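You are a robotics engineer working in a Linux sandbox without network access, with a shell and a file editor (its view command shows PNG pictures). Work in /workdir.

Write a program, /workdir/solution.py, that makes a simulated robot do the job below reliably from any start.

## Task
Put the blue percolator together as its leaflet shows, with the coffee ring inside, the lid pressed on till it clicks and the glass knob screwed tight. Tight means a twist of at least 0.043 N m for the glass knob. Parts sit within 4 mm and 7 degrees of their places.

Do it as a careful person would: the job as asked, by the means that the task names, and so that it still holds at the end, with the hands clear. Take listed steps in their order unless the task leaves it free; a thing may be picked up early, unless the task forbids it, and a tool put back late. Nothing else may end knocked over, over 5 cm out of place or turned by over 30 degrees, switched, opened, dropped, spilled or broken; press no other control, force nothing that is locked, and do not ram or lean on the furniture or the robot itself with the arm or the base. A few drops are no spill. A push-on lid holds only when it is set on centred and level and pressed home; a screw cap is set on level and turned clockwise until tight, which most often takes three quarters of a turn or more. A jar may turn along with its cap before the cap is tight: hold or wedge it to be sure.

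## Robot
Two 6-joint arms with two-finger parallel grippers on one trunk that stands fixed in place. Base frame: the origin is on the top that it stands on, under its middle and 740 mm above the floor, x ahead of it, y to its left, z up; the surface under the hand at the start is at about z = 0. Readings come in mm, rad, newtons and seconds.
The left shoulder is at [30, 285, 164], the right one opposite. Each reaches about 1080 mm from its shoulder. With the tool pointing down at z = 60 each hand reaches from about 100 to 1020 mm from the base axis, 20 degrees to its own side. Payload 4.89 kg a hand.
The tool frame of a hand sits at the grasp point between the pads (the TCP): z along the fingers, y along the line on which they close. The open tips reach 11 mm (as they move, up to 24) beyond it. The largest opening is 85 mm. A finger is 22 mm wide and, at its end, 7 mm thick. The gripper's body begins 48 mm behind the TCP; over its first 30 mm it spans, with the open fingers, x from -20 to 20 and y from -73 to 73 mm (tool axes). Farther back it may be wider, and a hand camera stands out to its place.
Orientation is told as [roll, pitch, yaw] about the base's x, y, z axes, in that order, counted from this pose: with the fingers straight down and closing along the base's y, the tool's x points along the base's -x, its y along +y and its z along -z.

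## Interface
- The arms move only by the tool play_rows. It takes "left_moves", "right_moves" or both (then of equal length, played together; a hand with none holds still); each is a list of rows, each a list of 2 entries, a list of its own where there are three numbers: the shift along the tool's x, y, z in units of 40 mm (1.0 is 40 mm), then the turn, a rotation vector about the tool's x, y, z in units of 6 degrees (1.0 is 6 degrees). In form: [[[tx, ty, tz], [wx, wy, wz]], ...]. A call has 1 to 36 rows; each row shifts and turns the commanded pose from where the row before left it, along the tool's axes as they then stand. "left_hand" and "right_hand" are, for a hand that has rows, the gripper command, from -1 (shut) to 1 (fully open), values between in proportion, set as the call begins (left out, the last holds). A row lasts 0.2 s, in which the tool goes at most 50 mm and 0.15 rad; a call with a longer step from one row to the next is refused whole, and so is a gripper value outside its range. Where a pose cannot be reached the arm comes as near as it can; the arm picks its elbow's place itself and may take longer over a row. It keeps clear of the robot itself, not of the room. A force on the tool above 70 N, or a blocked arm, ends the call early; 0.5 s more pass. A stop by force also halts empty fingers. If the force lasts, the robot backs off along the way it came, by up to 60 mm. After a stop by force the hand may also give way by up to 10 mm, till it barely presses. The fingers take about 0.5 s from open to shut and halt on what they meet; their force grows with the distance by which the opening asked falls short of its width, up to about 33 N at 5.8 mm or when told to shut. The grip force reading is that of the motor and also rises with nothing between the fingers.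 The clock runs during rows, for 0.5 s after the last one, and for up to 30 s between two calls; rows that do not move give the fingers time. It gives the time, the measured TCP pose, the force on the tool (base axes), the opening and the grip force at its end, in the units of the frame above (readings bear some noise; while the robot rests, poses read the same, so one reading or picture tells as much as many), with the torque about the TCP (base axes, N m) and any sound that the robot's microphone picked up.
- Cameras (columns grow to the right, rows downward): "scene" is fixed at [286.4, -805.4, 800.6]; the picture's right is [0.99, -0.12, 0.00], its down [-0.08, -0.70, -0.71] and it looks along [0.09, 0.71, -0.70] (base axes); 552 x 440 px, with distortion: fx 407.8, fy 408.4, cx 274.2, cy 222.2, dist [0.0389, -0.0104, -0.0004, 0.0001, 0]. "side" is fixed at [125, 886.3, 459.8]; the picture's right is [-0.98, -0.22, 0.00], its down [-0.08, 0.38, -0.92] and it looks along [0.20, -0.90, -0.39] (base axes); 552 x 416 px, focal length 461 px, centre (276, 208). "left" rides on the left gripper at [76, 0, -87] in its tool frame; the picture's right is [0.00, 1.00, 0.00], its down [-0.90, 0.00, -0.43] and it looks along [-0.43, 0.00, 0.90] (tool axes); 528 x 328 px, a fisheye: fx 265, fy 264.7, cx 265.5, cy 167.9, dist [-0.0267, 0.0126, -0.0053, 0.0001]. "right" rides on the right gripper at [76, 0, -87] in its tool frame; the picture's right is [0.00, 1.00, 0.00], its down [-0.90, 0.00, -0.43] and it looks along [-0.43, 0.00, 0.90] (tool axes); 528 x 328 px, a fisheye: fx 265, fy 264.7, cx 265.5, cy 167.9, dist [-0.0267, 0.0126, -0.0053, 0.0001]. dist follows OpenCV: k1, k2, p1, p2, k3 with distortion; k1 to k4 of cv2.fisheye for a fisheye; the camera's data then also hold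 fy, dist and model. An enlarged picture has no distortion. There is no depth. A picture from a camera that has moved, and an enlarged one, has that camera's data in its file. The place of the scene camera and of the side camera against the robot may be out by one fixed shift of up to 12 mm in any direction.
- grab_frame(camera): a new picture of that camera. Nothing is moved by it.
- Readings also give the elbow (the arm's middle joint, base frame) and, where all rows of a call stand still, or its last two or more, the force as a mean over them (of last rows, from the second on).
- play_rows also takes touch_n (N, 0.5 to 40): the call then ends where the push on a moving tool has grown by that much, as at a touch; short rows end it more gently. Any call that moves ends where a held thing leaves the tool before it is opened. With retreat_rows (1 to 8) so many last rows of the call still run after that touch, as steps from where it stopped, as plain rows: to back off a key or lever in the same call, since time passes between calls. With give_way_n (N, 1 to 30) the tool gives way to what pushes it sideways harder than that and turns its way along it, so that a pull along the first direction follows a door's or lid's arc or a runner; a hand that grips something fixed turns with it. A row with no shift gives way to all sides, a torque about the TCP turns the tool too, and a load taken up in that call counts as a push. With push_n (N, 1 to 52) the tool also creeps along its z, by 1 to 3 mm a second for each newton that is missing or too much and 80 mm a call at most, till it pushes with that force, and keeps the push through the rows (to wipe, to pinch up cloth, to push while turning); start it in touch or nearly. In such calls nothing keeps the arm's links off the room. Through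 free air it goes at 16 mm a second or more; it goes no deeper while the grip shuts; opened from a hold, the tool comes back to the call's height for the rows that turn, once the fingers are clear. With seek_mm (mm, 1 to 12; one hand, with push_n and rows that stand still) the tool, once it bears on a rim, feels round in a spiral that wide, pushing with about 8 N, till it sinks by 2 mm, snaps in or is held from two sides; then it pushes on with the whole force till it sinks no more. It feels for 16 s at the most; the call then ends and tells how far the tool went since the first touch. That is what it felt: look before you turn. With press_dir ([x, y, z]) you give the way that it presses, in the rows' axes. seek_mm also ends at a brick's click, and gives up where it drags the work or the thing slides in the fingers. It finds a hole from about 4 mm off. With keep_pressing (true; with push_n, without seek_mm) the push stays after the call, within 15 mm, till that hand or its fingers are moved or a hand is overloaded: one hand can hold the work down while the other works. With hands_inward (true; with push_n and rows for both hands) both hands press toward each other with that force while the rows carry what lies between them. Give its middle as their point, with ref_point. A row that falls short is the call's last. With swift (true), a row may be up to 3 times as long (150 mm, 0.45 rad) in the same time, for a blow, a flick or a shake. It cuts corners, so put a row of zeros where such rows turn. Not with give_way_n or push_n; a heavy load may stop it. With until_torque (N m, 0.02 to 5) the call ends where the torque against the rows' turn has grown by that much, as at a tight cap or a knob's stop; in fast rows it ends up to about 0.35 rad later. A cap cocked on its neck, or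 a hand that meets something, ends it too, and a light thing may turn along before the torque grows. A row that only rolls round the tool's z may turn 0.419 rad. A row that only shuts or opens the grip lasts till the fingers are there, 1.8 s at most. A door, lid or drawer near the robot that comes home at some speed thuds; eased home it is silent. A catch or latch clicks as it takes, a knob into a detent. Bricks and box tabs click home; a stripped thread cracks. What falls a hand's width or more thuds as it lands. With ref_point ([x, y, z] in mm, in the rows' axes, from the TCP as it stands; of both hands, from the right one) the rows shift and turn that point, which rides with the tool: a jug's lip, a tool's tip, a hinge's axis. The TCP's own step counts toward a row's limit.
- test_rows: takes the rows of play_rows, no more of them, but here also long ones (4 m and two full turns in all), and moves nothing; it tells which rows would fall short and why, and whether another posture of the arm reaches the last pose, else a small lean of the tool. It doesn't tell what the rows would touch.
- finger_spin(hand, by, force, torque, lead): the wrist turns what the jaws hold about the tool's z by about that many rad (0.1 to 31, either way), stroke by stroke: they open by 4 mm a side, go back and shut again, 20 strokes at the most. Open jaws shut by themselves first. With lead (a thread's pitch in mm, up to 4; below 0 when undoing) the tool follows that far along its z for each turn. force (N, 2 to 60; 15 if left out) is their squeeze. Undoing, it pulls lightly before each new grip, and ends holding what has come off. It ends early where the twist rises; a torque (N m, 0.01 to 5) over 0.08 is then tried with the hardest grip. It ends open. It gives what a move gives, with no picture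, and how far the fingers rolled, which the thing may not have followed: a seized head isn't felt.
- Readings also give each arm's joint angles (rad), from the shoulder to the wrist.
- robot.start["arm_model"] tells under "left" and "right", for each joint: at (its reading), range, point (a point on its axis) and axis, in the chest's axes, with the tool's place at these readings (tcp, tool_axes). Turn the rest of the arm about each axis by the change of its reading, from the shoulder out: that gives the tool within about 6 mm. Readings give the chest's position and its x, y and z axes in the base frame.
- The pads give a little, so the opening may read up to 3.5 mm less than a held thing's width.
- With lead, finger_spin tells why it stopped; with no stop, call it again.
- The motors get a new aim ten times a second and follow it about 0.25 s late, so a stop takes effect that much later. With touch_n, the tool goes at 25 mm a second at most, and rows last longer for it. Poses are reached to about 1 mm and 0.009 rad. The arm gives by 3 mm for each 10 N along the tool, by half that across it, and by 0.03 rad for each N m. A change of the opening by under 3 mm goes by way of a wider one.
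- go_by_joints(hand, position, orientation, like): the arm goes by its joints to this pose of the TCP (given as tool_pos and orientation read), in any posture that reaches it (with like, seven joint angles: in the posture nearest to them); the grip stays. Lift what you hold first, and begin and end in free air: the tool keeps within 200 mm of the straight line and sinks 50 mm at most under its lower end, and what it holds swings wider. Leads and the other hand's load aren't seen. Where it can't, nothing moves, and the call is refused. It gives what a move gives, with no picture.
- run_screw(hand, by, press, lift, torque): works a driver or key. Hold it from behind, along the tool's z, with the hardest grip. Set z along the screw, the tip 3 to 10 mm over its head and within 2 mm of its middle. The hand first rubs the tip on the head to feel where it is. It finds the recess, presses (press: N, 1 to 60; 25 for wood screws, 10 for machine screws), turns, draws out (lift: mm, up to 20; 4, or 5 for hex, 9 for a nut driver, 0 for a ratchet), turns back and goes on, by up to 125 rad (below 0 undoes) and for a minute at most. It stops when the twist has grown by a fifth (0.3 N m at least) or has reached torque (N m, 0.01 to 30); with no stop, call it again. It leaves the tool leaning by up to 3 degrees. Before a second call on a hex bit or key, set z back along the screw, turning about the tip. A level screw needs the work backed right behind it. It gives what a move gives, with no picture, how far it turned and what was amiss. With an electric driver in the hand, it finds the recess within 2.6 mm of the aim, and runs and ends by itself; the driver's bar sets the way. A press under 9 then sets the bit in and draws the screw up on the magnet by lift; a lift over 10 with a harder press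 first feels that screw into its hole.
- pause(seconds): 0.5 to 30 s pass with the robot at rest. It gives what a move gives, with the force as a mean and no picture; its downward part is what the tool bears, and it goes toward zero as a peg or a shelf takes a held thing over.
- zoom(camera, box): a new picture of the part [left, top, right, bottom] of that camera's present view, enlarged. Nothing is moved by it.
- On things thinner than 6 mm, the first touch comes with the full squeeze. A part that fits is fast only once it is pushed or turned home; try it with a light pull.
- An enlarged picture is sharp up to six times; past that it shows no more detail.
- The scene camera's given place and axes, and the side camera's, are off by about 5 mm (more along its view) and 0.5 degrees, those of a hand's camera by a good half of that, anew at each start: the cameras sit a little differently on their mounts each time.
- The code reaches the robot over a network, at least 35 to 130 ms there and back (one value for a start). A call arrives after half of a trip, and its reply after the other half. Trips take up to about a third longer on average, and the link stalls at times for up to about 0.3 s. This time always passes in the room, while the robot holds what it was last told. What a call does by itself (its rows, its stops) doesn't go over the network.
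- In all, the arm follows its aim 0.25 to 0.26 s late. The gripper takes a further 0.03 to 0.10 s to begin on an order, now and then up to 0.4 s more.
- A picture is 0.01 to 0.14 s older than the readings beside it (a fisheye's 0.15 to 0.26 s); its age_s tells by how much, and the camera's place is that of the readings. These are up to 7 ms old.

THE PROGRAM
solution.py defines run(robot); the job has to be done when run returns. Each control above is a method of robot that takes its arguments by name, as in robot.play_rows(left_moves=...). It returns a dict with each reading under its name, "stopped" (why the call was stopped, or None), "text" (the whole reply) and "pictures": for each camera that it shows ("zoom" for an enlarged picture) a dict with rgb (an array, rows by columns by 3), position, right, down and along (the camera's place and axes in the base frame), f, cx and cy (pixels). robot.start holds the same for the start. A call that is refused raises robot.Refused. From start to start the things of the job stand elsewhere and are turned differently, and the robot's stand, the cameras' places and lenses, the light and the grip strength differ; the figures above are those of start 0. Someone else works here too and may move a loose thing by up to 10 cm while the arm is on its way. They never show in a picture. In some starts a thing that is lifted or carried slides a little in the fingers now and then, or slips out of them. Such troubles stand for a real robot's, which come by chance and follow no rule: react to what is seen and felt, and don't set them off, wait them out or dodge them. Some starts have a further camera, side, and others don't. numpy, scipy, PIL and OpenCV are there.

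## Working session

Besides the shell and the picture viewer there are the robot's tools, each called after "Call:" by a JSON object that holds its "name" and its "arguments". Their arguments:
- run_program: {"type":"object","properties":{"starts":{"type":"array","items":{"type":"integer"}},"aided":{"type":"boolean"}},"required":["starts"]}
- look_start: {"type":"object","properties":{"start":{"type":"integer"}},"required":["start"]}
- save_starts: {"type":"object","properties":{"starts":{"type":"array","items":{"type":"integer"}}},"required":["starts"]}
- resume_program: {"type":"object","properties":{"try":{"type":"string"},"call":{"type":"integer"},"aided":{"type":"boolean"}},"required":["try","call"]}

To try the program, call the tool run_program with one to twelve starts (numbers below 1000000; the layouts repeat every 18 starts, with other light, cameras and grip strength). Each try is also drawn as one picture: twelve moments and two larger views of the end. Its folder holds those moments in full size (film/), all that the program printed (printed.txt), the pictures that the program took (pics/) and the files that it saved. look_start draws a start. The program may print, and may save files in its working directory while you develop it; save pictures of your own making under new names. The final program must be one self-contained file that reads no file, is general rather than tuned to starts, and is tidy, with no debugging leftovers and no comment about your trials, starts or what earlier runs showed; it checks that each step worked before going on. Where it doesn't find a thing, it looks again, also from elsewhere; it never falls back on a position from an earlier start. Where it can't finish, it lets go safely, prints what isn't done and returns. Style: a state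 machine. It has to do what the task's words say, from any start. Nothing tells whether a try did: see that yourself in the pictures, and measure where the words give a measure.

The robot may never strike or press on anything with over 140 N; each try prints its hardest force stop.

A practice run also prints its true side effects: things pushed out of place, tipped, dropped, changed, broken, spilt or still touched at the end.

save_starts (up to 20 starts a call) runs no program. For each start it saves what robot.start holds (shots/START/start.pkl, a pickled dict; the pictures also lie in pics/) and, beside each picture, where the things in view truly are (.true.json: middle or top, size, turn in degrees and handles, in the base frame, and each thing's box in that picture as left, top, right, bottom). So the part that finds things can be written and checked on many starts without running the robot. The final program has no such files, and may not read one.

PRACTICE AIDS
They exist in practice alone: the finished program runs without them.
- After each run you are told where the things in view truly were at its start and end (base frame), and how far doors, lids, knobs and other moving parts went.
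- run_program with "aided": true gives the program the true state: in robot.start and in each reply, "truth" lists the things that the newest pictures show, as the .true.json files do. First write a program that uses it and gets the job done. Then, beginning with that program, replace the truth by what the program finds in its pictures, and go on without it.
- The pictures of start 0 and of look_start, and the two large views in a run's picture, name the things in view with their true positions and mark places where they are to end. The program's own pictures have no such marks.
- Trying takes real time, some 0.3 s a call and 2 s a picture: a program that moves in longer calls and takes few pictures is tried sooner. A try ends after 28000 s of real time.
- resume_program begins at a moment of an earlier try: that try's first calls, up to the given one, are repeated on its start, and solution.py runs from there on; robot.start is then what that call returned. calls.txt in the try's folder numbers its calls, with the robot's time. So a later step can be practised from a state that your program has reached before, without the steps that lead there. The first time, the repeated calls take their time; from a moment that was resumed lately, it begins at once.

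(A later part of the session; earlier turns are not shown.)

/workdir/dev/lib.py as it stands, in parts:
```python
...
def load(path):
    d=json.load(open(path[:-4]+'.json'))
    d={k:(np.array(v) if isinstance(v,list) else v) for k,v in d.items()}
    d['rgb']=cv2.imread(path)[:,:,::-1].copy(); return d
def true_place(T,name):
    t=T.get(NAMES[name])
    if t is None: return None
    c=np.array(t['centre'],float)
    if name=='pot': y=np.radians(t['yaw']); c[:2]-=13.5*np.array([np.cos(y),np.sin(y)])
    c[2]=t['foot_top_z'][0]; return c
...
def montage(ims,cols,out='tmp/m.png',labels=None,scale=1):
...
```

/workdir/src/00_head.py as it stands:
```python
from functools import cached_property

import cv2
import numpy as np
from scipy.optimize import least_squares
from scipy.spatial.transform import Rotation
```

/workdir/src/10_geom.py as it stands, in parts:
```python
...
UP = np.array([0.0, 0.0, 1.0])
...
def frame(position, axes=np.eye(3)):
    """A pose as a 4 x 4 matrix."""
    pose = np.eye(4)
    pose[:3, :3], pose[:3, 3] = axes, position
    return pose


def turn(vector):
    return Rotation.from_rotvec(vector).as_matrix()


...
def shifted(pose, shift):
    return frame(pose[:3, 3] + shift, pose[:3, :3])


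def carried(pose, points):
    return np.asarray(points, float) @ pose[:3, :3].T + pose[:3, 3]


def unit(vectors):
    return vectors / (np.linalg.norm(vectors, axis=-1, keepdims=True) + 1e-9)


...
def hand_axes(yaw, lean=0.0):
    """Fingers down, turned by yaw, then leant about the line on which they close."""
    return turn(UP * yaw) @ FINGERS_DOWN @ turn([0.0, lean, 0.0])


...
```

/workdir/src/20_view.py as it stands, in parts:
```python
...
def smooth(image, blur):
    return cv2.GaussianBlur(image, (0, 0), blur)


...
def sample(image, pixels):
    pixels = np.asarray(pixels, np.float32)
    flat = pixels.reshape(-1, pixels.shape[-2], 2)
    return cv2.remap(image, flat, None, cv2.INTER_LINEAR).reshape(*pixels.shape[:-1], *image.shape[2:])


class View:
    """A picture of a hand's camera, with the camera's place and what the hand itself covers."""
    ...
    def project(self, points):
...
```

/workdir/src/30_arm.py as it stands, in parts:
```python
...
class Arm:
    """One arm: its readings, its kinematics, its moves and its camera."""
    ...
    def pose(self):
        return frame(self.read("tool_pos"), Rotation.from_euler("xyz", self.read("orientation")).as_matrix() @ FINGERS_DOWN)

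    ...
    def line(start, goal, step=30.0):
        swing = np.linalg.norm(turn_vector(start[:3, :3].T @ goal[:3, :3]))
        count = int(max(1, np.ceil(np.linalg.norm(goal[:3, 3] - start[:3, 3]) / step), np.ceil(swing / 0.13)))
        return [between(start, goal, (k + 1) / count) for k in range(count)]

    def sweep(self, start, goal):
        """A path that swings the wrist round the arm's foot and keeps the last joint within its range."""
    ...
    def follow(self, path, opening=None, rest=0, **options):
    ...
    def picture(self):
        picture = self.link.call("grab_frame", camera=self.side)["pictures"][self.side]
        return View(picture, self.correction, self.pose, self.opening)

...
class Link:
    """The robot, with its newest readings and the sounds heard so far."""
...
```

View /workdir/tmp/m12.png

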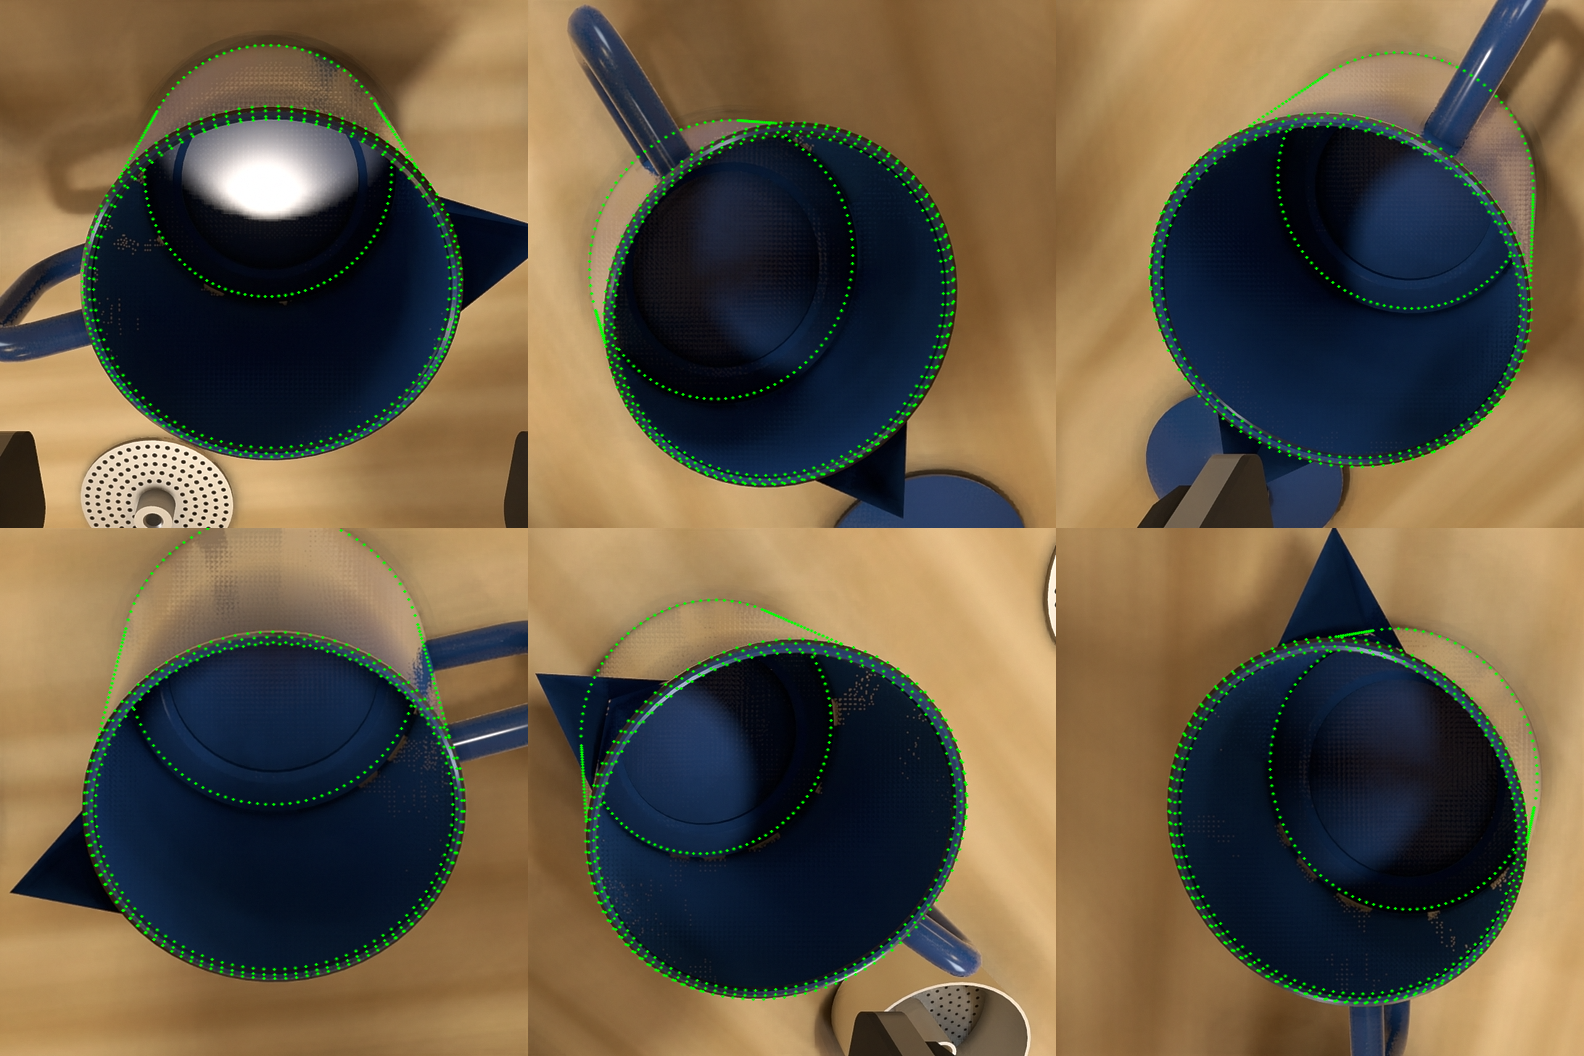

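```bash
cd /workdir && cat > dev/t2.py <<'E'
from lib import *
def rim_pixels(view,centre,R=53.5):
    ang=np.linspace(0,2*np.pi,120,endpoint=False); out=np.stack([np.cos(ang),np.sin(ang),0*ang],-1)
    rad=R+np.arange(-4,4.01,0.1)
    px=view.project(centre+out[:,None]*rad[:,None])
    rgb=view.lens['rgb'].astype(np.float32)
    warm=smooth(rgb[...,0]-rgb[...,2],1.0)
    prof=sample(warm,px); sl=prof[:,4:]-prof[:,:-4]
    w=np.maximum(sl-0.5*sl.max(1,keepdims=True),0)+1e-9
    k=sl.argmax(1); w*=abs(np.arange(sl.shape[1])-k[:,None])<8
    r=(w*rad[2:-2]).sum(1)/w.sum(1)
    ok=(sl.max(1)>0.4*np.median(sl.max(1)))&(sample(view.clear,px).min(1)>0.5)
    P=centre+out*r[:,None]
    return carried(np.linalg.inv(view.pose),P[ok])
for s in (7,12):
    d=pickle.load(open(f'runs/015_start{s}/data.pkl','rb'))
    for side in ('left','right'):
        E=[e for e in d['calib'] if e['side']==side]
        obs=[]
        for e in E:
            v=View(e['picture'],np.eye(4),e['tool'],e['opening']); p0=frame(true_place(e['truth'],'pot'))
            ray=unit(v.eye(p0)-[0,0,145]); a=unit(np.cross(ray,UP)); b=np.cross(ray,a)
            p,q=v.fit(BODIES['pot'],p0,np.hstack([np.array([a*8,b*8,ray*10]),np.zeros((3,3))]))
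            obs.append((v.given,rim_pixels(v,p[:3,3]+[0,0,143.4])))
        for fixR in (None,53.3):
          def res(x,split=False):
            C=frame(x[:3],turn(x[3:6])); o=[]
            for g,rays in obs:
                cam=g@C; d=rays@cam[:3,:3].T; hit=cam[:2,3]+d[:,:2]*((143.4-cam[2,3])/d[:,2:])
                o.append(np.hypot(*(hit-x[6:8]).T)-(fixR or x[8]))
            return o if split else np.concatenate(o)
          r=least_squares(res,np.r_[np.zeros(6),p0[:2,3],53.5],loss='soft_l1',f_scale=0.15,x_scale=[1,1,1,.005,.005,.005,1,1,1])
          print(s,side,r.x[:3].round(2),np.degrees(r.x[3:6]).round(2),(r.x[6:8]-p0[:2,3]).round(2),r.x[8:].round(2),'med',np.median(abs(r.fun)).round(3),[np.median(abs(o)).round(2) for o in res(r.x,True)])
E
cd dev && python3 t2.py
```

```text
7 left [-2.04 -1.66 -5.22] [ 0.19 -0.01  0.07] [-0.32 -0.87] [52.55] med 0.102 [np.float64(0.15), np.float64(0.1), np.float64(0.09), np.float64(0.1), np.float64(0.07), np.float64(0.12)]
7 left [-2.02 -2.47 -7.67] [-0.05 -0.01  0.08] [-0.28 -0.89] [53.5] med 0.31 [np.float64(0.15), np.float64(0.34), np.float64(0.37), np.float64(0.32), np.float64(0.4), np.float64(0.28)]
7 right [ 0.87 -0.73 -4.98] [ 0.16  0.44 -0.16] [-0.78  0.39] [52.58] med 0.13 [np.float64(0.13), np.float64(0.17), np.float64(0.15), np.float64(0.1), np.float64(0.16), np.float64(0.08)]
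7 right [ 1.54 -1.39 -7.31] [-0.04  0.32 -0.2 ] [-0.71  0.48] [53.5] med 0.292 [np.float64(0.07), np.float64(0.38), np.float64(0.24), np.float64(0.45), np.float64(0.78), np.float64(0.46)]
12 left [-1.26 -0.74  0.88] [ 0.33 -0.38  0.06] [-0.63 -1.67] [52.61] med 0.121 [np.float64(0.18), np.float64(0.09), np.float64(0.15), np.float64(0.08), np.float64(0.08), np.float64(0.14)]
12 left [-1.24 -1.1  -1.34] [ 0.19 -0.38  0.03] [-0.5  -1.68] [53.5] med 0.329 [np.float64(0.23), np.float64(0.35), np.float64(0.49), np.float64(0.31), np.float64(0.45), np.float64(0.18)]
12 right [0.23 0.71 2.88] [-0.4  -0.35 -0.14] [ 0.35 -0.39] [52.68] med 0.12 [np.float64(0.14), np.float64(0.1), np.float64(0.15), np.float64(0.12), np.float64(0.17), np.float64(0.07)]
12 right [0.12 0.23 0.91] [-0.57 -0.32 -0.17] [ 0.38 -0.39] [53.5] med 0.289 [np.float64(0.09), np.float64(0.33), np.float64(0.36), np.float64(0.25), np.float64(0.36), np.float64(0.3)]
```

```bash
cd /workdir && python3 - <<'E'
import sys; sys.path.insert(0,'dev')
from lib import *
a=cv2.imread('runs/015_start7/pics/021_left.png')[0:170,100:270]; b=cv2.imread('runs/015_start7/pics/060_right.png')[0:170,270:440]
f=lambda i: cv2.resize(((i/255.)**0.6*255).astype(np.uint8),None,fx=3,fy=3,interpolation=cv2.INTER_CUBIC)
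montage([f(a),f(b),cv2.imread('shots/3/pics/000_scene.png')],3)
E
```

```text
(no output)
```

View /workdir/tmp/m.png

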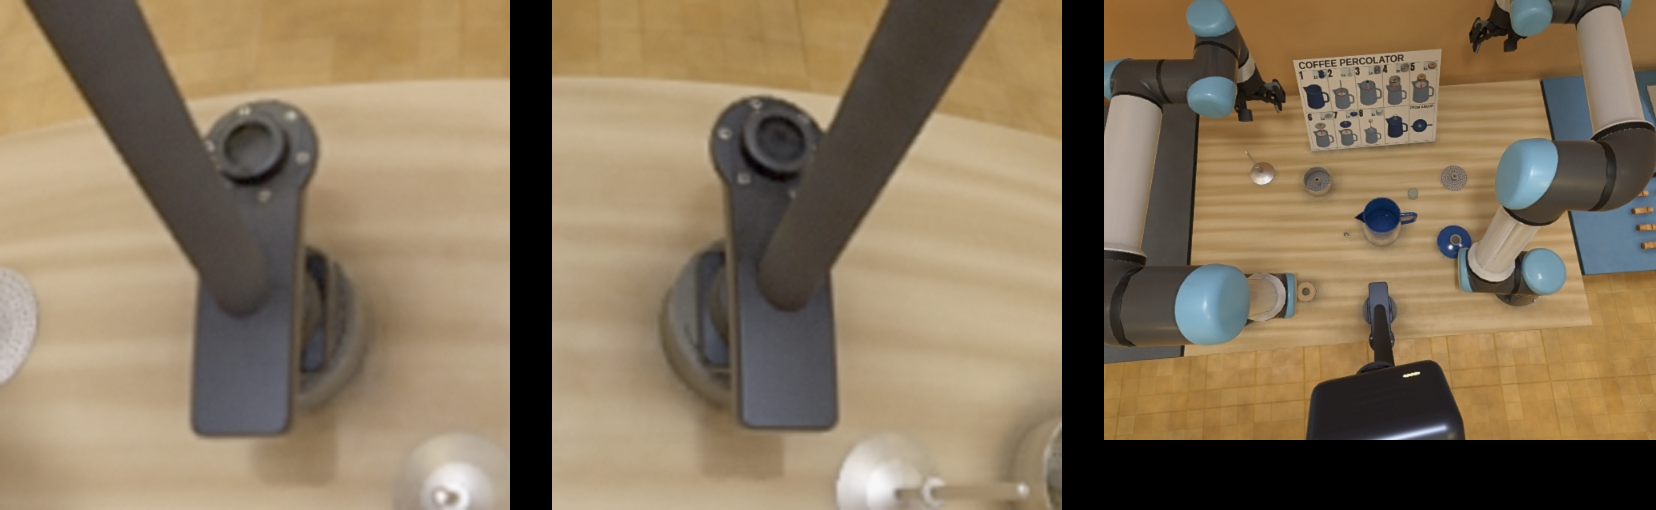

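```bash
cd /workdir && python3 - <<'E'
import sys; sys.path.insert(0,'dev')
from lib import *
A=View(load('runs/015_start7/pics/021_left.png')); B=View(load('runs/015_start7/pics/060_right.png'))
def tri(a,b):
    a=np.array([100+a[0]/3,a[1]/3]); b=np.array([270+(b[0]-552)/3,b[1]/3])
    r=least_squares(lambda p:np.r_[A.project(p)-a,B.project(p)-b],[0,0,100.]); return r.x.round(),r.fun.round(1)
print(tri((192,435),(742,428)),tri((290,432),(838,428)),tri((238,290),(788,285)),tri((255,145),(778,140)),tri((260,102),(762,98)))
for z in (200,250,300,350):
  for x in (0,-10,-20,-30): print(z,x,((A.project([x,0,z])-[100,0])*3).round(),end=' | ')
  print()
print(((A.project([[0,50,0],[50,0,0],[0,60,0]])-[100,0])*3).round())
E
```

```text
(array([ 74., -27.,  91.]), array([-0. , -0.4, -0. ,  0.4])) (array([73., 26., 89.]), array([-0. , -0.4, -0. ,  0.4])) (array([ 0., -2., 99.]), array([-0. , -0.3, -0. ,  0.3])) (array([-84.,  -0.,  98.]), array([-0. , -0.5, -0. ,  0.5])) (array([-116.,   -3.,   88.]), array([-0. , -0.2, -0. ,  0.2]))
200 0 [166. 225.] | 200 -10 [169. 202.] | 200 -20 [171. 179.] | 200 -30 [174. 157.] | 
250 0 [112. 179.] | 250 -10 [116. 153.] | 250 -20 [120. 128.] | 250 -30 [124. 104.] | 
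300 0 [ 40. 119.] | 300 -10 [46. 90.] | 300 -20 [53. 62.] | 300 -30 [60. 35.] | 
350 0 [-55.  39.] | 350 -10 [-45.   6.] | 350 -20 [-34. -25.] | 350 -30 [-23. -54.] | 
[[367. 327.]
 [287. 408.]
 [383. 326.]]
```

```bash
cd /workdir && cat > dev/collect.py <<'E'
import pickle
def run(robot):
    link=Link(robot); arms=[Arm(link,'left'),Arm(link,'right')]
    T={t['name']:t for t in robot.start['truth']}
    data=dict(survey=[],calib=[],close=[])
    def note():
        for t in link.reading.get('truth',[]): T[t['name']]=t
        return dict(T)
    def pack(a,v): return dict(side=a.side,picture=v.lens,tool=v.tool,opening=v.opening,truth=note())
    def park(a): return frame([430,a.sign*286,400],hand_axes(0))
    def go(a,g,**k):
        s=a.follow(a.sweep(a.aim,g),rest=2,**k)
        if s: print('stopped',s)
        return True
    for a in arms: a.follow(a.line(a.aim,shifted(a.aim,UP*(400-a.aim[2,3])))+a.sweep(shifted(a.aim,UP*(400-a.aim[2,3])),park(a)))
    for a in arms:
        for x,y in ((430,280),(400,40),(150,130),(230,280)):
            R=hand_axes(0,0.445); g=frame(np.array([x,a.sign*y,480])-R@a.mount[:3,3],R)
            if go(a,g): data['survey'].append(pack(a,a.picture()))
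        if a.side=='left': go(a,park(a))
    pickle.dump(data,open('data.pkl','wb'))
E
cat src/00_head.py src/10_geom.py src/20_view.py src/30_arm.py dev/collect.py > solution.py
```

```text
(no output)
```

Call:
{"name": "run_program", "arguments": {"starts": [18,19,20,21,22,23,24,27,29,31,32,33], "aided": true}}

```text
start 18: the program ran to its end; ended at 26 s after 19 calls; force stops 0; side effects: none; picture: runs/016_start18/film.png
truly, at the start (base frame, mm): enamel percolator pot middle [411.0, -202.0, 73.0], turned -178.0 degrees; pump stem middle [212.0, 64.0, 80.0], turned 154.0 degrees; basket spring middle [320.0, 429.0, 8.0], turned 142.0 degrees; coffee basket middle [353.0, -59.0, 23.0], turned -22.0 degrees; coffee filter ring middle [403.0, 212.0, 13.0], turned -110.0 degrees; spreader plate middle [216.0, -85.0, 9.0], turned 114.0 degrees; percolator lid middle [353.0, -435.0, 18.0], turned -64.0 degrees; glass knob middle [117.0, -252.0, 18.0], turned -83.0 degrees; percolator leaflet middle [633.0, 45.0, 133.0], turned -92.0 degrees
truly, at the end (base frame, mm): enamel percolator pot middle [411.0, -202.0, 73.0], turned -178.0 degrees; pump stem middle [212.0, 64.0, 80.0], turned 154.0 degrees; basket spring middle [320.0, 429.0, 8.0], turned 142.0 degrees; coffee basket middle [353.0, -59.0, 23.0], turned -22.0 degrees; coffee filter ring middle [403.0, 212.0, 13.0], turned -110.0 degrees; spreader plate middle [216.0, -85.0, 9.0], turned 114.0 degrees; percolator lid middle [353.0, -435.0, 18.0], turned -64.0 degrees; glass knob middle [117.0, -252.0, 18.0], turned -83.0 degrees; percolator leaflet middle [633.0, 45.0, 133.0], turned -92.0 degrees

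start 19: the program ran to its end; ended at 26 s after 19 calls; force stops 0; side effects: none; picture: runs/016_start19/film.png
truly, at the start (base frame, mm): enamel percolator pot middle [376.0, 129.0, 73.0], turned 113.0 degrees; pump stem middle [250.0, 395.0, 80.0], turned -64.0 degrees; basket spring middle [188.0, 131.0, 8.0], turned 122.0 degrees; coffee basket middle [493.0, 464.0, 23.0], turned 51.0 degrees; coffee filter ring middle [147.0, 244.0, 13.0], turned 51.0 degrees; spreader plate middle [143.0, -244.0, 9.0], turned -98.0 degrees; percolator lid middle [414.0, -300.0, 18.0], turned -23.0 degrees; glass knob middle [325.0, -66.0, 18.0], turned 165.0 degrees; percolator leaflet middle [640.0, 120.0, 133.0], turned -93.0 degrees
truly, at the end (base frame, mm): enamel percolator pot middle [376.0, 129.0, 73.0], turned 113.0 degrees; pump stem middle [250.0, 395.0, 80.0], turned -64.0 degrees; basket spring middle [188.0, 131.0, 8.0], turned 122.0 degrees; coffee basket middle [493.0, 464.0, 23.0], turned 51.0 degrees; coffee filter ring middle [147.0, 244.0, 13.0], turned 51.0 degrees; spreader plate middle [143.0, -244.0, 9.0], turned -98.0 degrees; percolator lid middle [414.0, -300.0, 18.0], turned -23.0 degrees; glass knob middle [325.0, -66.0, 18.0], turned 165.0 degrees; percolator leaflet middle [640.0, 120.0, 133.0], turned -93.0 degrees

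start 20: the program ran to its end; ended at 25 s after 19 calls; force stops 0; side effects: none; picture: runs/016_start20/film.png
truly, at the start (base frame, mm): enamel percolator pot middle [271.0, -50.0, 73.0], turned 162.0 degrees; pump stem middle [247.0, 361.0, 80.0], turned -48.0 degrees; basket spring middle [201.0, 181.0, 8.0], turned -125.0 degrees; coffee basket middle [387.0, 326.0, 23.0], turned 77.0 degrees; coffee filter ring middle [382.0, 151.0, 13.0], turned 12.0 degrees; spreader plate middle [228.0, -311.0, 9.0], turned 111.0 degrees; percolator lid middle [324.0, -491.0, 18.0], turned 167.0 degrees; glass knob middle [431.0, -86.0, 18.0], turned -20.0 degrees; percolator leaflet middle [630.0, 30.0, 133.0], turned -94.0 degrees
truly, at the end (base frame, mm): enamel percolator pot middle [271.0, -50.0, 73.0], turned 162.0 degrees; pump stem middle [247.0, 361.0, 80.0], turned -48.0 degrees; basket spring middle [201.0, 181.0, 8.0], turned -125.0 degrees; coffee basket middle [387.0, 326.0, 23.0], turned 77.0 degrees; coffee filter ring middle [382.0, 151.0, 13.0], turned 12.0 degrees; spreader plate middle [228.0, -311.0, 9.0], turned 111.0 degrees; percolator lid middle [324.0, -491.0, 18.0], turned 167.0 degrees; glass knob middle [431.0, -86.0, 18.0], turned -20.0 degrees

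start 21: the program ran to its end; ended at 26 s after 19 calls; force stops 0; side effects: none; picture: runs/016_start21/film.png
truly, at the start (base frame, mm): enamel percolator pot middle [257.0, -40.0, 73.0], turned -88.0 degrees; pump stem middle [474.0, 356.0, 80.0], turned -22.0 degrees; basket spring middle [244.0, 89.0, 8.0], turned -62.0 degrees; coffee basket middle [422.0, 170.0, 23.0], turned -31.0 degrees; coffee filter ring middle [72.0, 216.0, 13.0], turned 100.0 degrees; spreader plate middle [410.0, -277.0, 9.0], turned -107.0 degrees; percolator lid middle [194.0, -249.0, 18.0], turned -90.0 degrees; glass knob middle [360.0, -134.0, 18.0], turned -79.0 degrees; percolator leaflet middle [640.0, -18.0, 133.0], turned -89.0 degrees
truly, at the end (base frame, mm): enamel percolator pot middle [257.0, -40.0, 73.0], turned -88.0 degrees; pump stem middle [474.0, 356.0, 80.0], turned -22.0 degrees; basket spring middle [244.0, 89.0, 8.0], turned -62.0 degrees; coffee basket middle [422.0, 170.0, 23.0], turned -31.0 degrees; coffee filter ring middle [72.0, 216.0, 13.0], turned 100.0 degrees; spreader plate middle [410.0, -277.0, 9.0], turned -107.0 degrees; percolator lid middle [194.0, -249.0, 18.0], turned -90.0 degrees; glass knob middle [360.0, -134.0, 18.0], turned -79.0 degrees

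start 22: the program ran to its end; ended at 27 s after 19 calls; force stops 0; side effects: none; picture: runs/016_start22/film.png
truly, at the start (base frame, mm): enamel percolator pot middle [169.0, -66.0, 73.0], turned -13.0 degrees; pump stem middle [224.0, 128.0, 80.0], turned -48.0 degrees; basket spring middle [394.0, 253.0, 8.0], turned -121.0 degrees; coffee basket middle [252.0, 303.0, 23.0], turned 28.0 degrees; coffee filter ring middle [343.0, 79.0, 13.0], turned -128.0 degrees; spreader plate middle [199.0, -273.0, 9.0], turned -6.0 degrees; percolator lid middle [336.0, -298.0, 18.0], turned -79.0 degrees; glass knob middle [320.0, -107.0, 18.0], turned 57.0 degrees; percolator leaflet middle [599.0, -25.0, 133.0], turned -90.0 degrees
truly, at the end (base frame, mm): enamel percolator pot middle [169.0, -66.0, 73.0], turned -13.0 degrees; pump stem middle [224.0, 128.0, 80.0], turned -48.0 degrees; basket spring middle [394.0, 253.0, 8.0], turned -121.0 degrees; coffee basket middle [252.0, 303.0, 23.0], turned 28.0 degrees; coffee filter ring middle [343.0, 79.0, 13.0], turned -128.0 degrees; spreader plate middle [199.0, -273.0, 9.0], turned -6.0 degrees; percolator lid middle [336.0, -298.0, 18.0], turned -79.0 degrees; glass knob middle [320.0, -107.0, 18.0], turned 57.0 degrees

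start 23: the program ran to its end; ended at 26 s after 19 calls; force stops 0; side effects: none; picture: runs/016_start23/film.png
truly, at the start (base frame, mm): enamel percolator pot middle [300.0, -12.0, 73.0], turned -94.0 degrees; pump stem middle [131.0, 80.0, 80.0], turned 89.0 degrees; basket spring middle [159.0, -14.0, 8.0], turned 40.0 degrees; coffee basket middle [422.0, 217.0, 23.0], turned -43.0 degrees; coffee filter ring middle [231.0, 250.0, 13.0], turned -44.0 degrees; spreader plate middle [435.0, 0.0, 9.0], turned 97.0 degrees; percolator lid middle [340.0, -202.0, 18.0], turned 114.0 degrees; glass knob middle [158.0, -145.0, 18.0], turned -158.0 degrees; percolator leaflet middle [599.0, 25.0, 133.0], turned -90.0 degrees
truly, at the end (base frame, mm): enamel percolator pot middle [300.0, -12.0, 73.0], turned -94.0 degrees; pump stem middle [131.0, 80.0, 80.0], turned 89.0 degrees; basket spring middle [159.0, -14.0, 8.0], turned 40.0 degrees; coffee basket middle [422.0, 217.0, 23.0], turned -43.0 degrees; coffee filter ring middle [231.0, 250.0, 13.0], turned -44.0 degrees; spreader plate middle [435.0, 0.0, 9.0], turned 97.0 degrees; percolator lid middle [340.0, -202.0, 18.0], turned 114.0 degrees; glass knob middle [158.0, -145.0, 18.0], turned -158.0 degrees; percolator leaflet middle [599.0, 25.0, 133.0], turned -90.0 degrees

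start 24: the program ran to its end; ended at 25 s after 19 calls; force stops 0; side effects: none; picture: runs/016_start24/film.png
truly, at the start (base frame, mm): enamel percolator pot middle [200.0, -130.0, 73.0], turned 6.0 degrees; pump stem middle [323.0, 170.0, 80.0], turned -87.0 degrees; basket spring middle [195.0, 199.0, 8.0], turned 25.0 degrees; coffee basket middle [450.0, 130.0, 23.0], turned -162.0 degrees; coffee filter ring middle [356.0, 279.0, 13.0], turned -170.0 degrees; spreader plate middle [179.0, 98.0, 9.0], turned 65.0 degrees; percolator lid middle [455.0, -248.0, 18.0], turned -53.0 degrees; glass knob middle [325.0, 38.0, 18.0], turned -65.0 degrees; percolator leaflet middle [649.0, 75.0, 133.0], turned -90.0 degrees
truly, at the end (base frame, mm): enamel percolator pot middle [200.0, -130.0, 73.0], turned 6.0 degrees; pump stem middle [323.0, 170.0, 80.0], turned -87.0 degrees; basket spring middle [195.0, 199.0, 8.0], turned 25.0 degrees; coffee basket middle [450.0, 130.0, 23.0], turned -162.0 degrees; coffee filter ring middle [356.0, 279.0, 13.0], turned -170.0 degrees; spreader plate middle [179.0, 98.0, 9.0], turned 65.0 degrees; percolator lid middle [455.0, -248.0, 18.0], turned -53.0 degrees; glass knob middle [325.0, 38.0, 18.0], turned -65.0 degrees; percolator leaflet middle [649.0, 75.0, 133.0], turned -90.0 degrees

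start 27: the program ran to its end; ended at 27 s after 19 calls; force stops 0; side effects: none; picture: runs/016_start27/film.png
truly, at the start (base frame, mm): enamel percolator pot middle [252.0, -135.0, 73.0], turned 170.0 degrees; pump stem middle [269.0, 63.0, 80.0], turned 34.0 degrees; basket spring middle [188.0, 276.0, 8.0], turned 97.0 degrees; coffee basket middle [420.0, 53.0, 23.0], turned -90.0 degrees; coffee filter ring middle [346.0, 221.0, 13.0], turned -165.0 degrees; spreader plate middle [32.0, -169.0, 9.0], turned 68.0 degrees; percolator lid middle [331.0, -297.0, 18.0], turned -166.0 degrees; glass knob middle [194.0, -428.0, 18.0], turned 7.0 degrees; percolator leaflet middle [584.0, -97.0, 133.0], turned -92.0 degrees
truly, at the end (base frame, mm): enamel percolator pot middle [252.0, -135.0, 73.0], turned 170.0 degrees; pump stem middle [269.0, 63.0, 80.0], turned 34.0 degrees; basket spring middle [188.0, 276.0, 8.0], turned 97.0 degrees; coffee basket middle [420.0, 53.0, 23.0], turned -90.0 degrees; coffee filter ring middle [346.0, 221.0, 13.0], turned -165.0 degrees; spreader plate middle [32.0, -169.0, 9.0], turned 68.0 degrees; percolator lid middle [331.0, -297.0, 18.0], turned -166.0 degrees; glass knob middle [194.0, -428.0, 18.0], turned 7.0 degrees

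start 29: the program ran to its end; ended at 29 s after 19 calls; force stops 0; side effects: none; picture: runs/016_start29/film.png
truly, at the start (base frame, mm): enamel percolator pot middle [390.0, -158.0, 73.0], turned -69.0 degrees; pump stem middle [334.0, 363.0, 80.0], turned -112.0 degrees; basket spring middle [298.0, 441.0, 8.0], turned 78.0 degrees; coffee basket middle [465.0, 226.0, 23.0], turned 164.0 degrees; coffee filter ring middle [353.0, 564.0, 13.0], turned -93.0 degrees; spreader plate middle [275.0, 57.0, 9.0], turned 129.0 degrees; percolator lid middle [196.0, -227.0, 18.0], turned -37.0 degrees; glass knob middle [211.0, -356.0, 18.0], turned 89.0 degrees; percolator leaflet middle [643.0, 182.0, 133.0], turned -89.0 degrees
truly, at the end (base frame, mm): enamel percolator pot middle [390.0, -158.0, 73.0], turned -69.0 degrees; pump stem middle [334.0, 363.0, 80.0], turned -112.0 degrees; basket spring middle [298.0, 441.0, 8.0], turned 78.0 degrees; coffee basket middle [465.0, 226.0, 23.0], turned 164.0 degrees; coffee filter ring middle [353.0, 564.0, 13.0], turned -93.0 degrees; spreader plate middle [275.0, 57.0, 9.0], turned 129.0 degrees; percolator lid middle [196.0, -227.0, 18.0], turned -37.0 degrees; glass knob middle [211.0, -356.0, 18.0], turned 89.0 degrees; percolator leaflet middle [643.0, 182.0, 133.0], turned -89.0 degrees

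start 31: the program ran to its end; ended at 28 s after 19 calls; force stops 0; side effects: none; picture: runs/016_start31/film.png
truly, at the start (base frame, mm): enamel percolator pot middle [420.0, 25.0, 73.0], turned -92.0 degrees; pump stem middle [121.0, -3.0, 80.0], turned 112.0 degrees; basket spring middle [116.0, 160.0, 8.0], turned -39.0 degrees; coffee basket middle [364.0, 232.0, 23.0], turned 43.0 degrees; coffee filter ring middle [251.0, 372.0, 13.0], turned 132.0 degrees; spreader plate middle [258.0, -11.0, 9.0], turned 74.0 degrees; percolator lid middle [398.0, -273.0, 18.0], turned -116.0 degrees; glass knob middle [198.0, -191.0, 18.0], turned 167.0 degrees; percolator leaflet middle [599.0, 25.0, 133.0], turned -90.0 degrees
truly, at the end (base frame, mm): enamel percolator pot middle [420.0, 25.0, 73.0], turned -92.0 degrees; pump stem middle [121.0, -3.0, 80.0], turned 112.0 degrees; basket spring middle [116.0, 160.0, 8.0], turned -39.0 degrees; coffee basket middle [364.0, 232.0, 23.0], turned 43.0 degrees; coffee filter ring middle [251.0, 372.0, 13.0], turned 132.0 degrees; spreader plate middle [258.0, -11.0, 9.0], turned 74.0 degrees; percolator lid middle [398.0, -273.0, 18.0], turned -116.0 degrees; glass knob middle [198.0, -191.0, 18.0], turned 167.0 degrees; percolator leaflet middle [599.0, 25.0, 133.0], turned -90.0 degrees

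start 32: the program ran to its end; ended at 28 s after 19 calls; force stops 0; side effects: none; picture: runs/016_start32/film.png
truly, at the start (base frame, mm): enamel percolator pot middle [155.0, -7.0, 73.0], turned -67.0 degrees; pump stem middle [416.0, 167.0, 80.0], turned -172.0 degrees; basket spring middle [250.0, 199.0, 8.0], turned 163.0 degrees; coffee basket middle [94.0, 204.0, 23.0], turned 112.0 degrees; coffee filter ring middle [508.0, 337.0, 13.0], turned -36.0 degrees; spreader plate middle [424.0, -72.0, 9.0], turned -118.0 degrees; percolator lid middle [298.0, -235.0, 18.0], turned -171.0 degrees; glass knob middle [173.0, -236.0, 18.0], turned 153.0 degrees; percolator leaflet middle [653.0, -85.0, 133.0], turned -90.0 degrees; burner cap middle [440.0, 710.0, 8.0], turned -90.0 degrees
truly, at the end (base frame, mm): enamel percolator pot middle [155.0, -7.0, 73.0], turned -67.0 degrees; pump stem middle [416.0, 167.0, 80.0], turned -172.0 degrees; basket spring middle [250.0, 199.0, 8.0], turned 163.0 degrees; coffee basket middle [94.0, 204.0, 23.0], turned 112.0 degrees; coffee filter ring middle [508.0, 337.0, 13.0], turned -36.0 degrees; spreader plate middle [424.0, -72.0, 9.0], turned -118.0 degrees; percolator lid middle [298.0, -235.0, 18.0], turned -171.0 degrees; glass knob middle [173.0, -236.0, 18.0], turned 153.0 degrees

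start 33: the program ran to its end; ended at 25 s after 19 calls; force stops 0; side effects: none; picture: runs/016_start33/film.png
truly, at the start (base frame, mm): enamel percolator pot middle [313.0, -24.0, 73.0], turned -58.0 degrees; pump stem middle [135.0, 133.0, 80.0], turned 0.0 degrees; basket spring middle [283.0, 339.0, 8.0], turned -62.0 degrees; coffee basket middle [264.0, 241.0, 23.0], turned 41.0 degrees; coffee filter ring middle [390.0, 288.0, 13.0], turned -54.0 degrees; spreader plate middle [115.0, -127.0, 9.0], turned 27.0 degrees; percolator lid middle [206.0, -369.0, 18.0], turned -178.0 degrees; glass knob middle [313.0, -287.0, 18.0], turned 27.0 degrees; percolator leaflet middle [577.0, 49.0, 133.0], turned -90.0 degrees
truly, at the end (base frame, mm): enamel percolator pot middle [313.0, -24.0, 73.0], turned -58.0 degrees; pump stem middle [135.0, 133.0, 80.0], turned 0.0 degrees; basket spring middle [283.0, 339.0, 8.0], turned -62.0 degrees; coffee basket middle [264.0, 241.0, 23.0], turned 41.0 degrees; coffee filter ring middle [390.0, 288.0, 13.0], turned -54.0 degrees; spreader plate middle [115.0, -127.0, 9.0], turned 27.0 degrees; percolator lid middle [206.0, -369.0, 18.0], turned -178.0 degrees; glass knob middle [313.0, -287.0, 18.0], turned 27.0 degrees; percolator leaflet middle [577.0, 49.0, 133.0], turned -90.0 degrees
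```

```bash
cd /workdir && cat > dev/t3.py <<'E'
from lib import *
def ef(tones,blur,floor):
    tones = smooth(tones, blur)
    x, y = cv2.Scharr(tones, cv2.CV_32F, 1, 0) * blur / 32, cv2.Scharr(tones, cv2.CV_32F, 0, 1) * blur / 32
    power = (x * x + y * y).sum(-1)
    scale = 0.5 * power + smooth(power, 2 * blur) + floor
    return np.dstack([(x * x - y * y).sum(-1) / scale, 2 * (x * y).sum(-1) / scale]).astype(np.float32)
CELL=1.5
xs=np.arange(-150,650,CELL); ys=np.arange(-700,700,CELL)
G=np.stack(np.meshgrid(xs,ys),-1)
def ring_map(v,r,z,cache):
    if z not in cache:
        px=v.project(np.dstack([G,np.full(G.shape[:2],z)]))
        cache[z]=ef(sample(v.tones,px),1.0,1e-3)*sample(v.clear,px)[...,None]
    f=cache[z]; n=int(r/CELL)+3
    x,y=np.meshgrid(np.arange(-n,n+1),np.arange(-n,n+1)); rho=np.hypot(x,y)+1e-6
    w=np.exp(-0.5*((rho-r/CELL)/0.6)**2); w/=w.sum()
    return cv2.filter2D(f[...,0],-1,(w*(x*x-y*y)/rho**2).astype(np.float32))+cv2.filter2D(f[...,1],-1,(w*2*x*y/rho**2).astype(np.float32))
MARKS={'pot':[(52.6,143)],'stem':[(40,2),(9,65)],'spring':[(7.5,8)],'basket':[(43.5,45),(7,45)],'ring':[(31,14),(11,22)],'spreader':[(45,2),(11,18)],'lid':[(53.5,10),(17.5,36),(11.5,36)],'knob':[(16.7,22)]}
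if __name__=='__main__':
  for f in sorted(glob.glob('runs/016_*/data.pkl')):
    d=pickle.load(open(f,'rb')); T=d['survey'][-1]['truth']; t0=time.time()
    V=[View(e['picture'],np.eye(4),e['tool'],e['opening']) for e in d['survey']]
    maps={n:[] for n in MARKS}
    for v in V:
        c={}
        for n,m in MARKS.items(): maps[n].append(cv2.dilate(sum(ring_map(v,r,z,c) for r,z in m)/len(m),np.ones((5,5),np.uint8)))
    out=[]
    for n in MARKS:
        S=np.sort(np.array(maps[n]),0)[-3:].mean(0); p=true_place(T,n)
        near=np.linalg.norm(G-p[:2],axis=-1)<14
        other=np.zeros(near.shape,bool)
        for m in MARKS: other|=np.linalg.norm(G-true_place(T,m)[:2],axis=-1)<BODIES[m].radius+BODIES[n].radius
        k=np.argmax(np.where(~other,S,0))
        out.append(f"{n[:4]} {S[near].max():.2f}/{S[other&~near].max():.2f}/{S[~other].max():.2f}"+(str(G.reshape(-1,2)[k].astype(int)) if S[~other].max()>0.8*S[near].max() else ''))
    print(f[14:16],' '.join(out),round(time.time()-t0))
E
cd dev && python3 t3.py
```

```text
18 pot 0.75/0.35/0.28 stem 0.56/0.34/0.27 spri 0.34/0.59/0.45[ 579 -121] bask 0.56/0.39/0.31 ring 0.62/0.43/0.24 spre 0.53/0.49/0.23 lid 0.79/0.39/0.20 knob 0.66/0.64/0.38 31
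19 pot 0.77/0.41/0.23 stem 0.50/0.39/0.29 spri 0.52/0.57/0.48[591 -37] bask 0.55/0.38/0.34 ring 0.57/0.45/0.24 spre 0.58/0.49/0.23 lid 0.80/0.43/0.28 knob 0.69/0.64/0.41 28
20 pot 0.76/0.37/0.28 stem 0.50/0.30/0.28 spri 0.50/0.60/0.48[  96 -392] bask 0.57/0.43/0.30 ring 0.62/0.42/0.24 spre 0.52/0.52/0.23 lid 0.68/0.43/0.19 knob 0.62/0.59/0.36 26
21 pot 0.73/0.40/0.29 stem 0.43/0.35/0.26 spri 0.56/0.68/0.43 bask 0.55/0.41/0.29 ring 0.55/0.42/0.26 spre 0.49/0.49/0.22 lid 0.78/0.46/0.25 knob 0.63/0.62/0.39 28
22 pot 0.72/0.52/0.32 stem 0.48/0.39/0.27 spri 0.55/0.69/0.44 bask 0.57/0.41/0.33 ring 0.59/0.40/0.24 spre 0.50/0.46/0.23 lid 0.77/0.53/0.18 knob 0.64/0.64/0.38 28
23 pot 0.68/0.30/0.29 stem 0.49/0.43/0.25 spri 0.53/0.64/0.46[100 392] bask 0.59/0.46/0.29 ring 0.63/0.45/0.25 spre 0.54/0.51/0.25 lid 0.79/0.38/0.21 knob 0.62/0.63/0.38 31
24 pot 0.71/0.56/0.30 stem 0.48/0.40/0.27 spri 0.47/0.64/0.48[604 -92] bask 0.53/0.41/0.35 ring 0.58/0.38/0.25 spre 0.52/0.44/0.22 lid 0.69/0.37/0.25 knob 0.65/0.62/0.39 29
27 pot 0.77/0.55/0.29 stem 0.50/0.37/0.27 spri 0.48/0.59/0.45[588 -73] bask 0.52/0.43/0.30 ring 0.56/0.45/0.25 spre 0.42/0.48/0.24 lid 0.76/0.44/0.25 knob 0.56/0.62/0.47[217 689] 29
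29 pot 0.76/0.54/0.31 stem 0.47/0.41/0.27 spri 0.39/0.65/0.58[600  29] bask 0.50/0.43/0.38 ring 0.50/0.45/0.25 spre 0.58/0.50/0.21 lid 0.79/0.41/0.24 knob 0.60/0.63/0.42 31
31 pot 0.68/0.41/0.30 stem 0.53/0.38/0.27 spri 0.46/0.64/0.50[  94 -388] bask 0.53/0.49/0.34 ring 0.59/0.41/0.24 spre 0.50/0.53/0.25 lid 0.73/0.50/0.18 knob 0.59/0.62/0.35 27
32 pot 0.64/0.32/0.31 stem 0.48/0.37/0.23 spri 0.52/0.65/0.49[ 90 390] bask 0.48/0.40/0.28 ring 0.56/0.43/0.27 spre 0.53/0.51/0.25 lid 0.77/0.52/0.20 knob 0.63/0.66/0.45 30
33 pot 0.75/0.42/0.29 stem 0.54/0.38/0.27 spri 0.46/0.65/0.42[  93 -397] bask 0.57/0.43/0.32 ring 0.58/0.41/0.26 spre 0.57/0.50/0.25 lid 0.73/0.48/0.22 knob 0.61/0.64/0.36 27
```

```bash
cd /workdir && cat > dev/t4.py <<'E'
from lib import *
DISC={'pot':(45,143),'stem':(36,6),'spring':(6,8),'basket':(38,30),'ring':(28,24),'spreader':(40,2),'lid':(48,14),'knob':(13,22)}
R={n:[] for n in DISC}; W=[]
for f in sorted(glob.glob('runs/016_*/data.pkl')):
    d=pickle.load(open(f,'rb')); T=d['survey'][-1]['truth']
    for e in d['survey']:
        v=View(e['picture'],np.eye(4),e['tool'],e['opening'])
        g=np.stack(np.meshgrid(np.arange(100,480,10.),np.arange(-450,450,10.),[0.]),-1).reshape(1,-1,3); px=v.project(g)
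        t=sample(v.tones,px)[sample(v.clear,px)>0.5]; wood=np.median(t,0); W.append(np.r_[wood,np.percentile(abs(t-wood),60,axis=0)])
        for n,(r,z) in DISC.items():
            p=true_place(T,n)+[0,0,z]
            if np.hypot(*(p-v.pose[:3,3])[:2])>0.6*(480-z): continue
            a=np.linspace(0,6.28,24); pts=np.concatenate([np.stack([k*r*np.cos(a),k*r*np.sin(a),0*a],-1) for k in (.3,.6,.8,1)])+p
            px=v.project(pts)
            if sample(v.clear,px).min()<0.5: continue
            R[n].append(sample(v.tones,px).mean(0)-wood)
np.set_printoptions(precision=2,suppress=True)
print(np.percentile(W,[2,50,98],axis=0))
for n in R: print(n,len(R[n]),*np.percentile(R[n],[5,25,50,75,95],axis=0).T)
E
cd dev && python3 t4.py
```

```text
[[4.83 0.23 0.42 0.09 0.04 0.06]
 [5.01 0.37 0.52 0.13 0.05 0.07]
 [5.18 0.5  0.59 0.17 0.07 0.1 ]]
pot 24 [-1.75 -1.69 -1.52 -1.41 -1.18] [-1.34 -1.12 -0.96 -0.89 -0.78] [-1.24 -1.18 -1.15 -1.08 -0.94]
stem 42 [-0.15  0.04  0.08  0.12  0.16] [-0.21 -0.18 -0.15 -0.12 -0.07] [-0.32 -0.3  -0.29 -0.26 -0.17]
spring 42 [-0.54 -0.4  -0.32 -0.27 -0.17] [-0.15 -0.1  -0.07 -0.06  0.02] [-0.28 -0.21 -0.17 -0.13 -0.06]
basket 32 [-0.48 -0.24 -0.1   0.16  0.31] [-0.31 -0.26 -0.22 -0.18 -0.1 ] [-0.45 -0.39 -0.36 -0.32 -0.23]
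ring 36 [-0.55 -0.26 -0.22 -0.18 -0.09] [0.02 0.05 0.07 0.08 0.2 ] [-0.04  0.02  0.03  0.04  0.16]
spreader 37 [-0.05  0.13  0.31  0.39  0.53] [-0.41 -0.32 -0.28 -0.22 -0.16] [-0.51 -0.48 -0.43 -0.38 -0.31]
lid 33 [-0.82 -0.65 -0.61 -0.52 -0.44] [-0.82 -0.79 -0.74 -0.67 -0.59] [-0.96 -0.94 -0.9  -0.86 -0.77]
knob 37 [-0.19 -0.13 -0.1  -0.04  0.  ] [-0.35 -0.34 -0.32 -0.31 -0.29] [-0.21 -0.19 -0.18 -0.16 -0.13]
```

```bash
cd /workdir && cat > dev/t3.py <<'E'
from lib import *
def ef(tones,blur,floor):
    tones = smooth(tones, blur)
    x, y = cv2.Scharr(tones, cv2.CV_32F, 1, 0) * blur / 32, cv2.Scharr(tones, cv2.CV_32F, 0, 1) * blur / 32
    power = (x * x + y * y).sum(-1)
    scale = 0.5 * power + smooth(power, 2 * blur) + floor
    return np.dstack([(x * x - y * y).sum(-1) / scale, 2 * (x * y).sum(-1) / scale]).astype(np.float32)
CELL=2.0
xs=np.arange(-150,650,CELL); ys=np.arange(-704,704,CELL)
G=np.stack(np.meshgrid(xs,ys),-1)
def flat(v,z):
    g=cv2.resize(G,None,fx=1/4,fy=1/4,interpolation=cv2.INTER_AREA)
    px=cv2.resize(v.project(np.dstack([g,np.full(g.shape[:2],z)])).astype(np.float32),G.shape[1::-1])
    return sample(v.tones,px),sample(v.clear,px)
def band(lo,hi):
    n=int(hi/CELL)+2; x,y=np.meshgrid(*[np.arange(-n,n+1)*CELL]*2); rho=np.hypot(x,y)+1e-6
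    w=np.clip(np.minimum(rho-lo,hi-rho)/CELL+0.5,0,1); w/=w.sum()
    return [k.astype(np.float32) for k in (w,w*(x*x-y*y)/rho**2,w*2*x*y/rho**2)]
def smap(v,n):
    tot=0; c={}
    for r,z in MARKS[n][::-1]:
        t,cl=flat(v,z); f=ef(t,0.8,1e-3)*cl[...,None]; _,a,b=band(r-1.2,r+1.2)
        tot=tot+(cv2.filter2D(f[...,0],-1,a)+cv2.filter2D(f[...,1],-1,b))/len(MARKS[n])
    g=np.stack(np.meshgrid(np.arange(100,480,10.),np.arange(-450,450,10.),[0.]),-1).reshape(1,-1,3); px=v.project(g)
    wood=np.median(sample(v.tones,px)[sample(v.clear,px)>0.5],0)
    D=(t-wood)[...,1:]
    tint=np.array(TINT[n]); inner=cv2.filter2D(D,-1,band(-9,0.85*r)[0])
    like=np.exp(-0.5*((inner-tint)**2).sum(-1)/(0.08+0.25*np.linalg.norm(tint))**2)
    bare=np.exp(-0.5*(smooth(D,1.0)**2).sum(-1)/0.17**2)*np.clip(1-np.hypot(f[...,0],f[...,1]),0,1)*cl
    around=cv2.filter2D(bare.astype(np.float32),-1,band(r+6,r+20)[0])
    return (np.maximum(tot,0)*(0.3+0.7*like)*(0.15+0.85*around)).astype(np.float32)
MARKS={'pot':[(52.6,143)],'stem':[(40,2),(9,65)],'spring':[(7.5,8)],'basket':[(43.5,45),(7,45)],'ring':[(31,14),(11,22)],'spreader':[(45,2),(11,18)],'lid':[(53.5,10),(17.5,36),(11.5,36)],'knob':[(16.7,22)]}
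TINT={'pot':(-1,-1.15),'stem':(-.15,-.28),'spring':(-.07,-.17),'basket':(-.22,-.36),'ring':(.07,.03),'spreader':(-.28,-.43),'lid':(-.74,-.9),'knob':(-.32,-.18)}
if __name__=='__main__':
  for f in sorted(glob.glob('runs/016_*/data.pkl')):
    d=pickle.load(open(f,'rb')); T=d['survey'][-1]['truth']; t0=time.time()
    V=[View(e['picture'],np.eye(4),e['tool'],e['opening']) for e in d['survey']]
    maps={n:[cv2.dilate(smap(v,n),np.ones((5,5),np.uint8)) for v in V] for n in MARKS}
    out=[]
    for n in MARKS:
        S=np.sort(np.array(maps[n]),0)[-2:].mean(0); p=true_place(T,n)
        near=np.linalg.norm(G-p[:2],axis=-1)<14
        other=np.zeros(near.shape,bool)
        for m in MARKS: other|=np.linalg.norm(G-true_place(T,m)[:2],axis=-1)<BODIES[m].radius+BODIES[n].radius
        k=np.argmax(np.where(~other,S,0))
        out.append(f"{n[:4]} {S[near].max():.2f}/{S[other&~near].max():.2f}/{S[~other].max():.2f}"+(str(G.reshape(-1,2)[k].astype(int)) if S[~other].max()>0.7*S[near].max() else ''))
    print(f[14:16],' '.join(out).replace('0.','.'),round(time.time()-t0))
E
cd dev && python3 t3.py
```

```text
18 pot .41/.19/.08 stem .40/.22/.11 spri .27/.25/.24[312 442] bask .41/.37/.13 ring .47/.28/.13 spre .46/.31/.11 lid .62/.34/.05 knob .45/.32/.14 24
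19 pot .49/.27/.06 stem .34/.19/.11 spri .41/.31/.27 bask .32/.33/.19 ring .38/.20/.13 spre .40/.27/.13 lid .62/.37/.08 knob .57/.37/.10 23
20 pot .47/.25/.08 stem .34/.17/.12 spri .39/.34/.29[616  44] bask .37/.31/.16 ring .46/.23/.14 spre .38/.32/.12 lid .57/.45/.05 knob .55/.36/.13 22
21 pot .46/.29/.05 stem .31/.16/.13 spri .47/.25/.31 bask .36/.31/.15 ring .36/.26/.14 spre .39/.26/.12 lid .57/.32/.05 knob .50/.25/.12 25
22 pot .43/.20/.05 stem .38/.27/.11 spri .49/.21/.22 bask .40/.35/.13 ring .45/.37/.14 spre .35/.29/.10 lid .60/.46/.05 knob .47/.35/.12 25
23 pot .43/.18/.09 stem .40/.19/.10 spri .43/.34/.23 bask .45/.36/.13 ring .38/.23/.14 spre .37/.25/.11 lid .64/.35/.06 knob .56/.30/.14 23
24 pot .52/.30/.06 stem .38/.17/.11 spri .40/.27/.24 bask .38/.41/.19 ring .46/.18/.15 spre .42/.23/.12 lid .54/.32/.06 knob .56/.33/.09 25
27 pot .45/.26/.05 stem .39/.27/.11 spri .42/.28/.27 bask .39/.24/.12 ring .43/.35/.15 spre .29/.24/.11 lid .60/.39/.06 knob .45/.36/.10 22
29 pot .47/.35/.06 stem .39/.25/.14 spri .28/.28/.28[292 424] bask .38/.33/.22 ring .21/.19/.13 spre .47/.30/.13 lid .60/.36/.07 knob .49/.29/.13 23
31 pot .41/.25/.06 stem .37/.16/.11 spri .39/.22/.17 bask .35/.29/.14 ring .39/.28/.13 spre .34/.22/.12 lid .58/.38/.04 knob .54/.30/.12 26
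32 pot .33/.18/.07 stem .38/.19/.15 spri .45/.28/.31 bask .31/.41/.14 ring .40/.21/.15 spre .43/.36/.10 lid .65/.52/.05 knob .55/.41/.10 24
33 pot .43/.25/.07 stem .42/.28/.09 spri .39/.27/.21 bask .39/.39/.13 ring .42/.30/.14 spre .44/.31/.11 lid .53/.37/.06 knob .55/.33/.09 21
```

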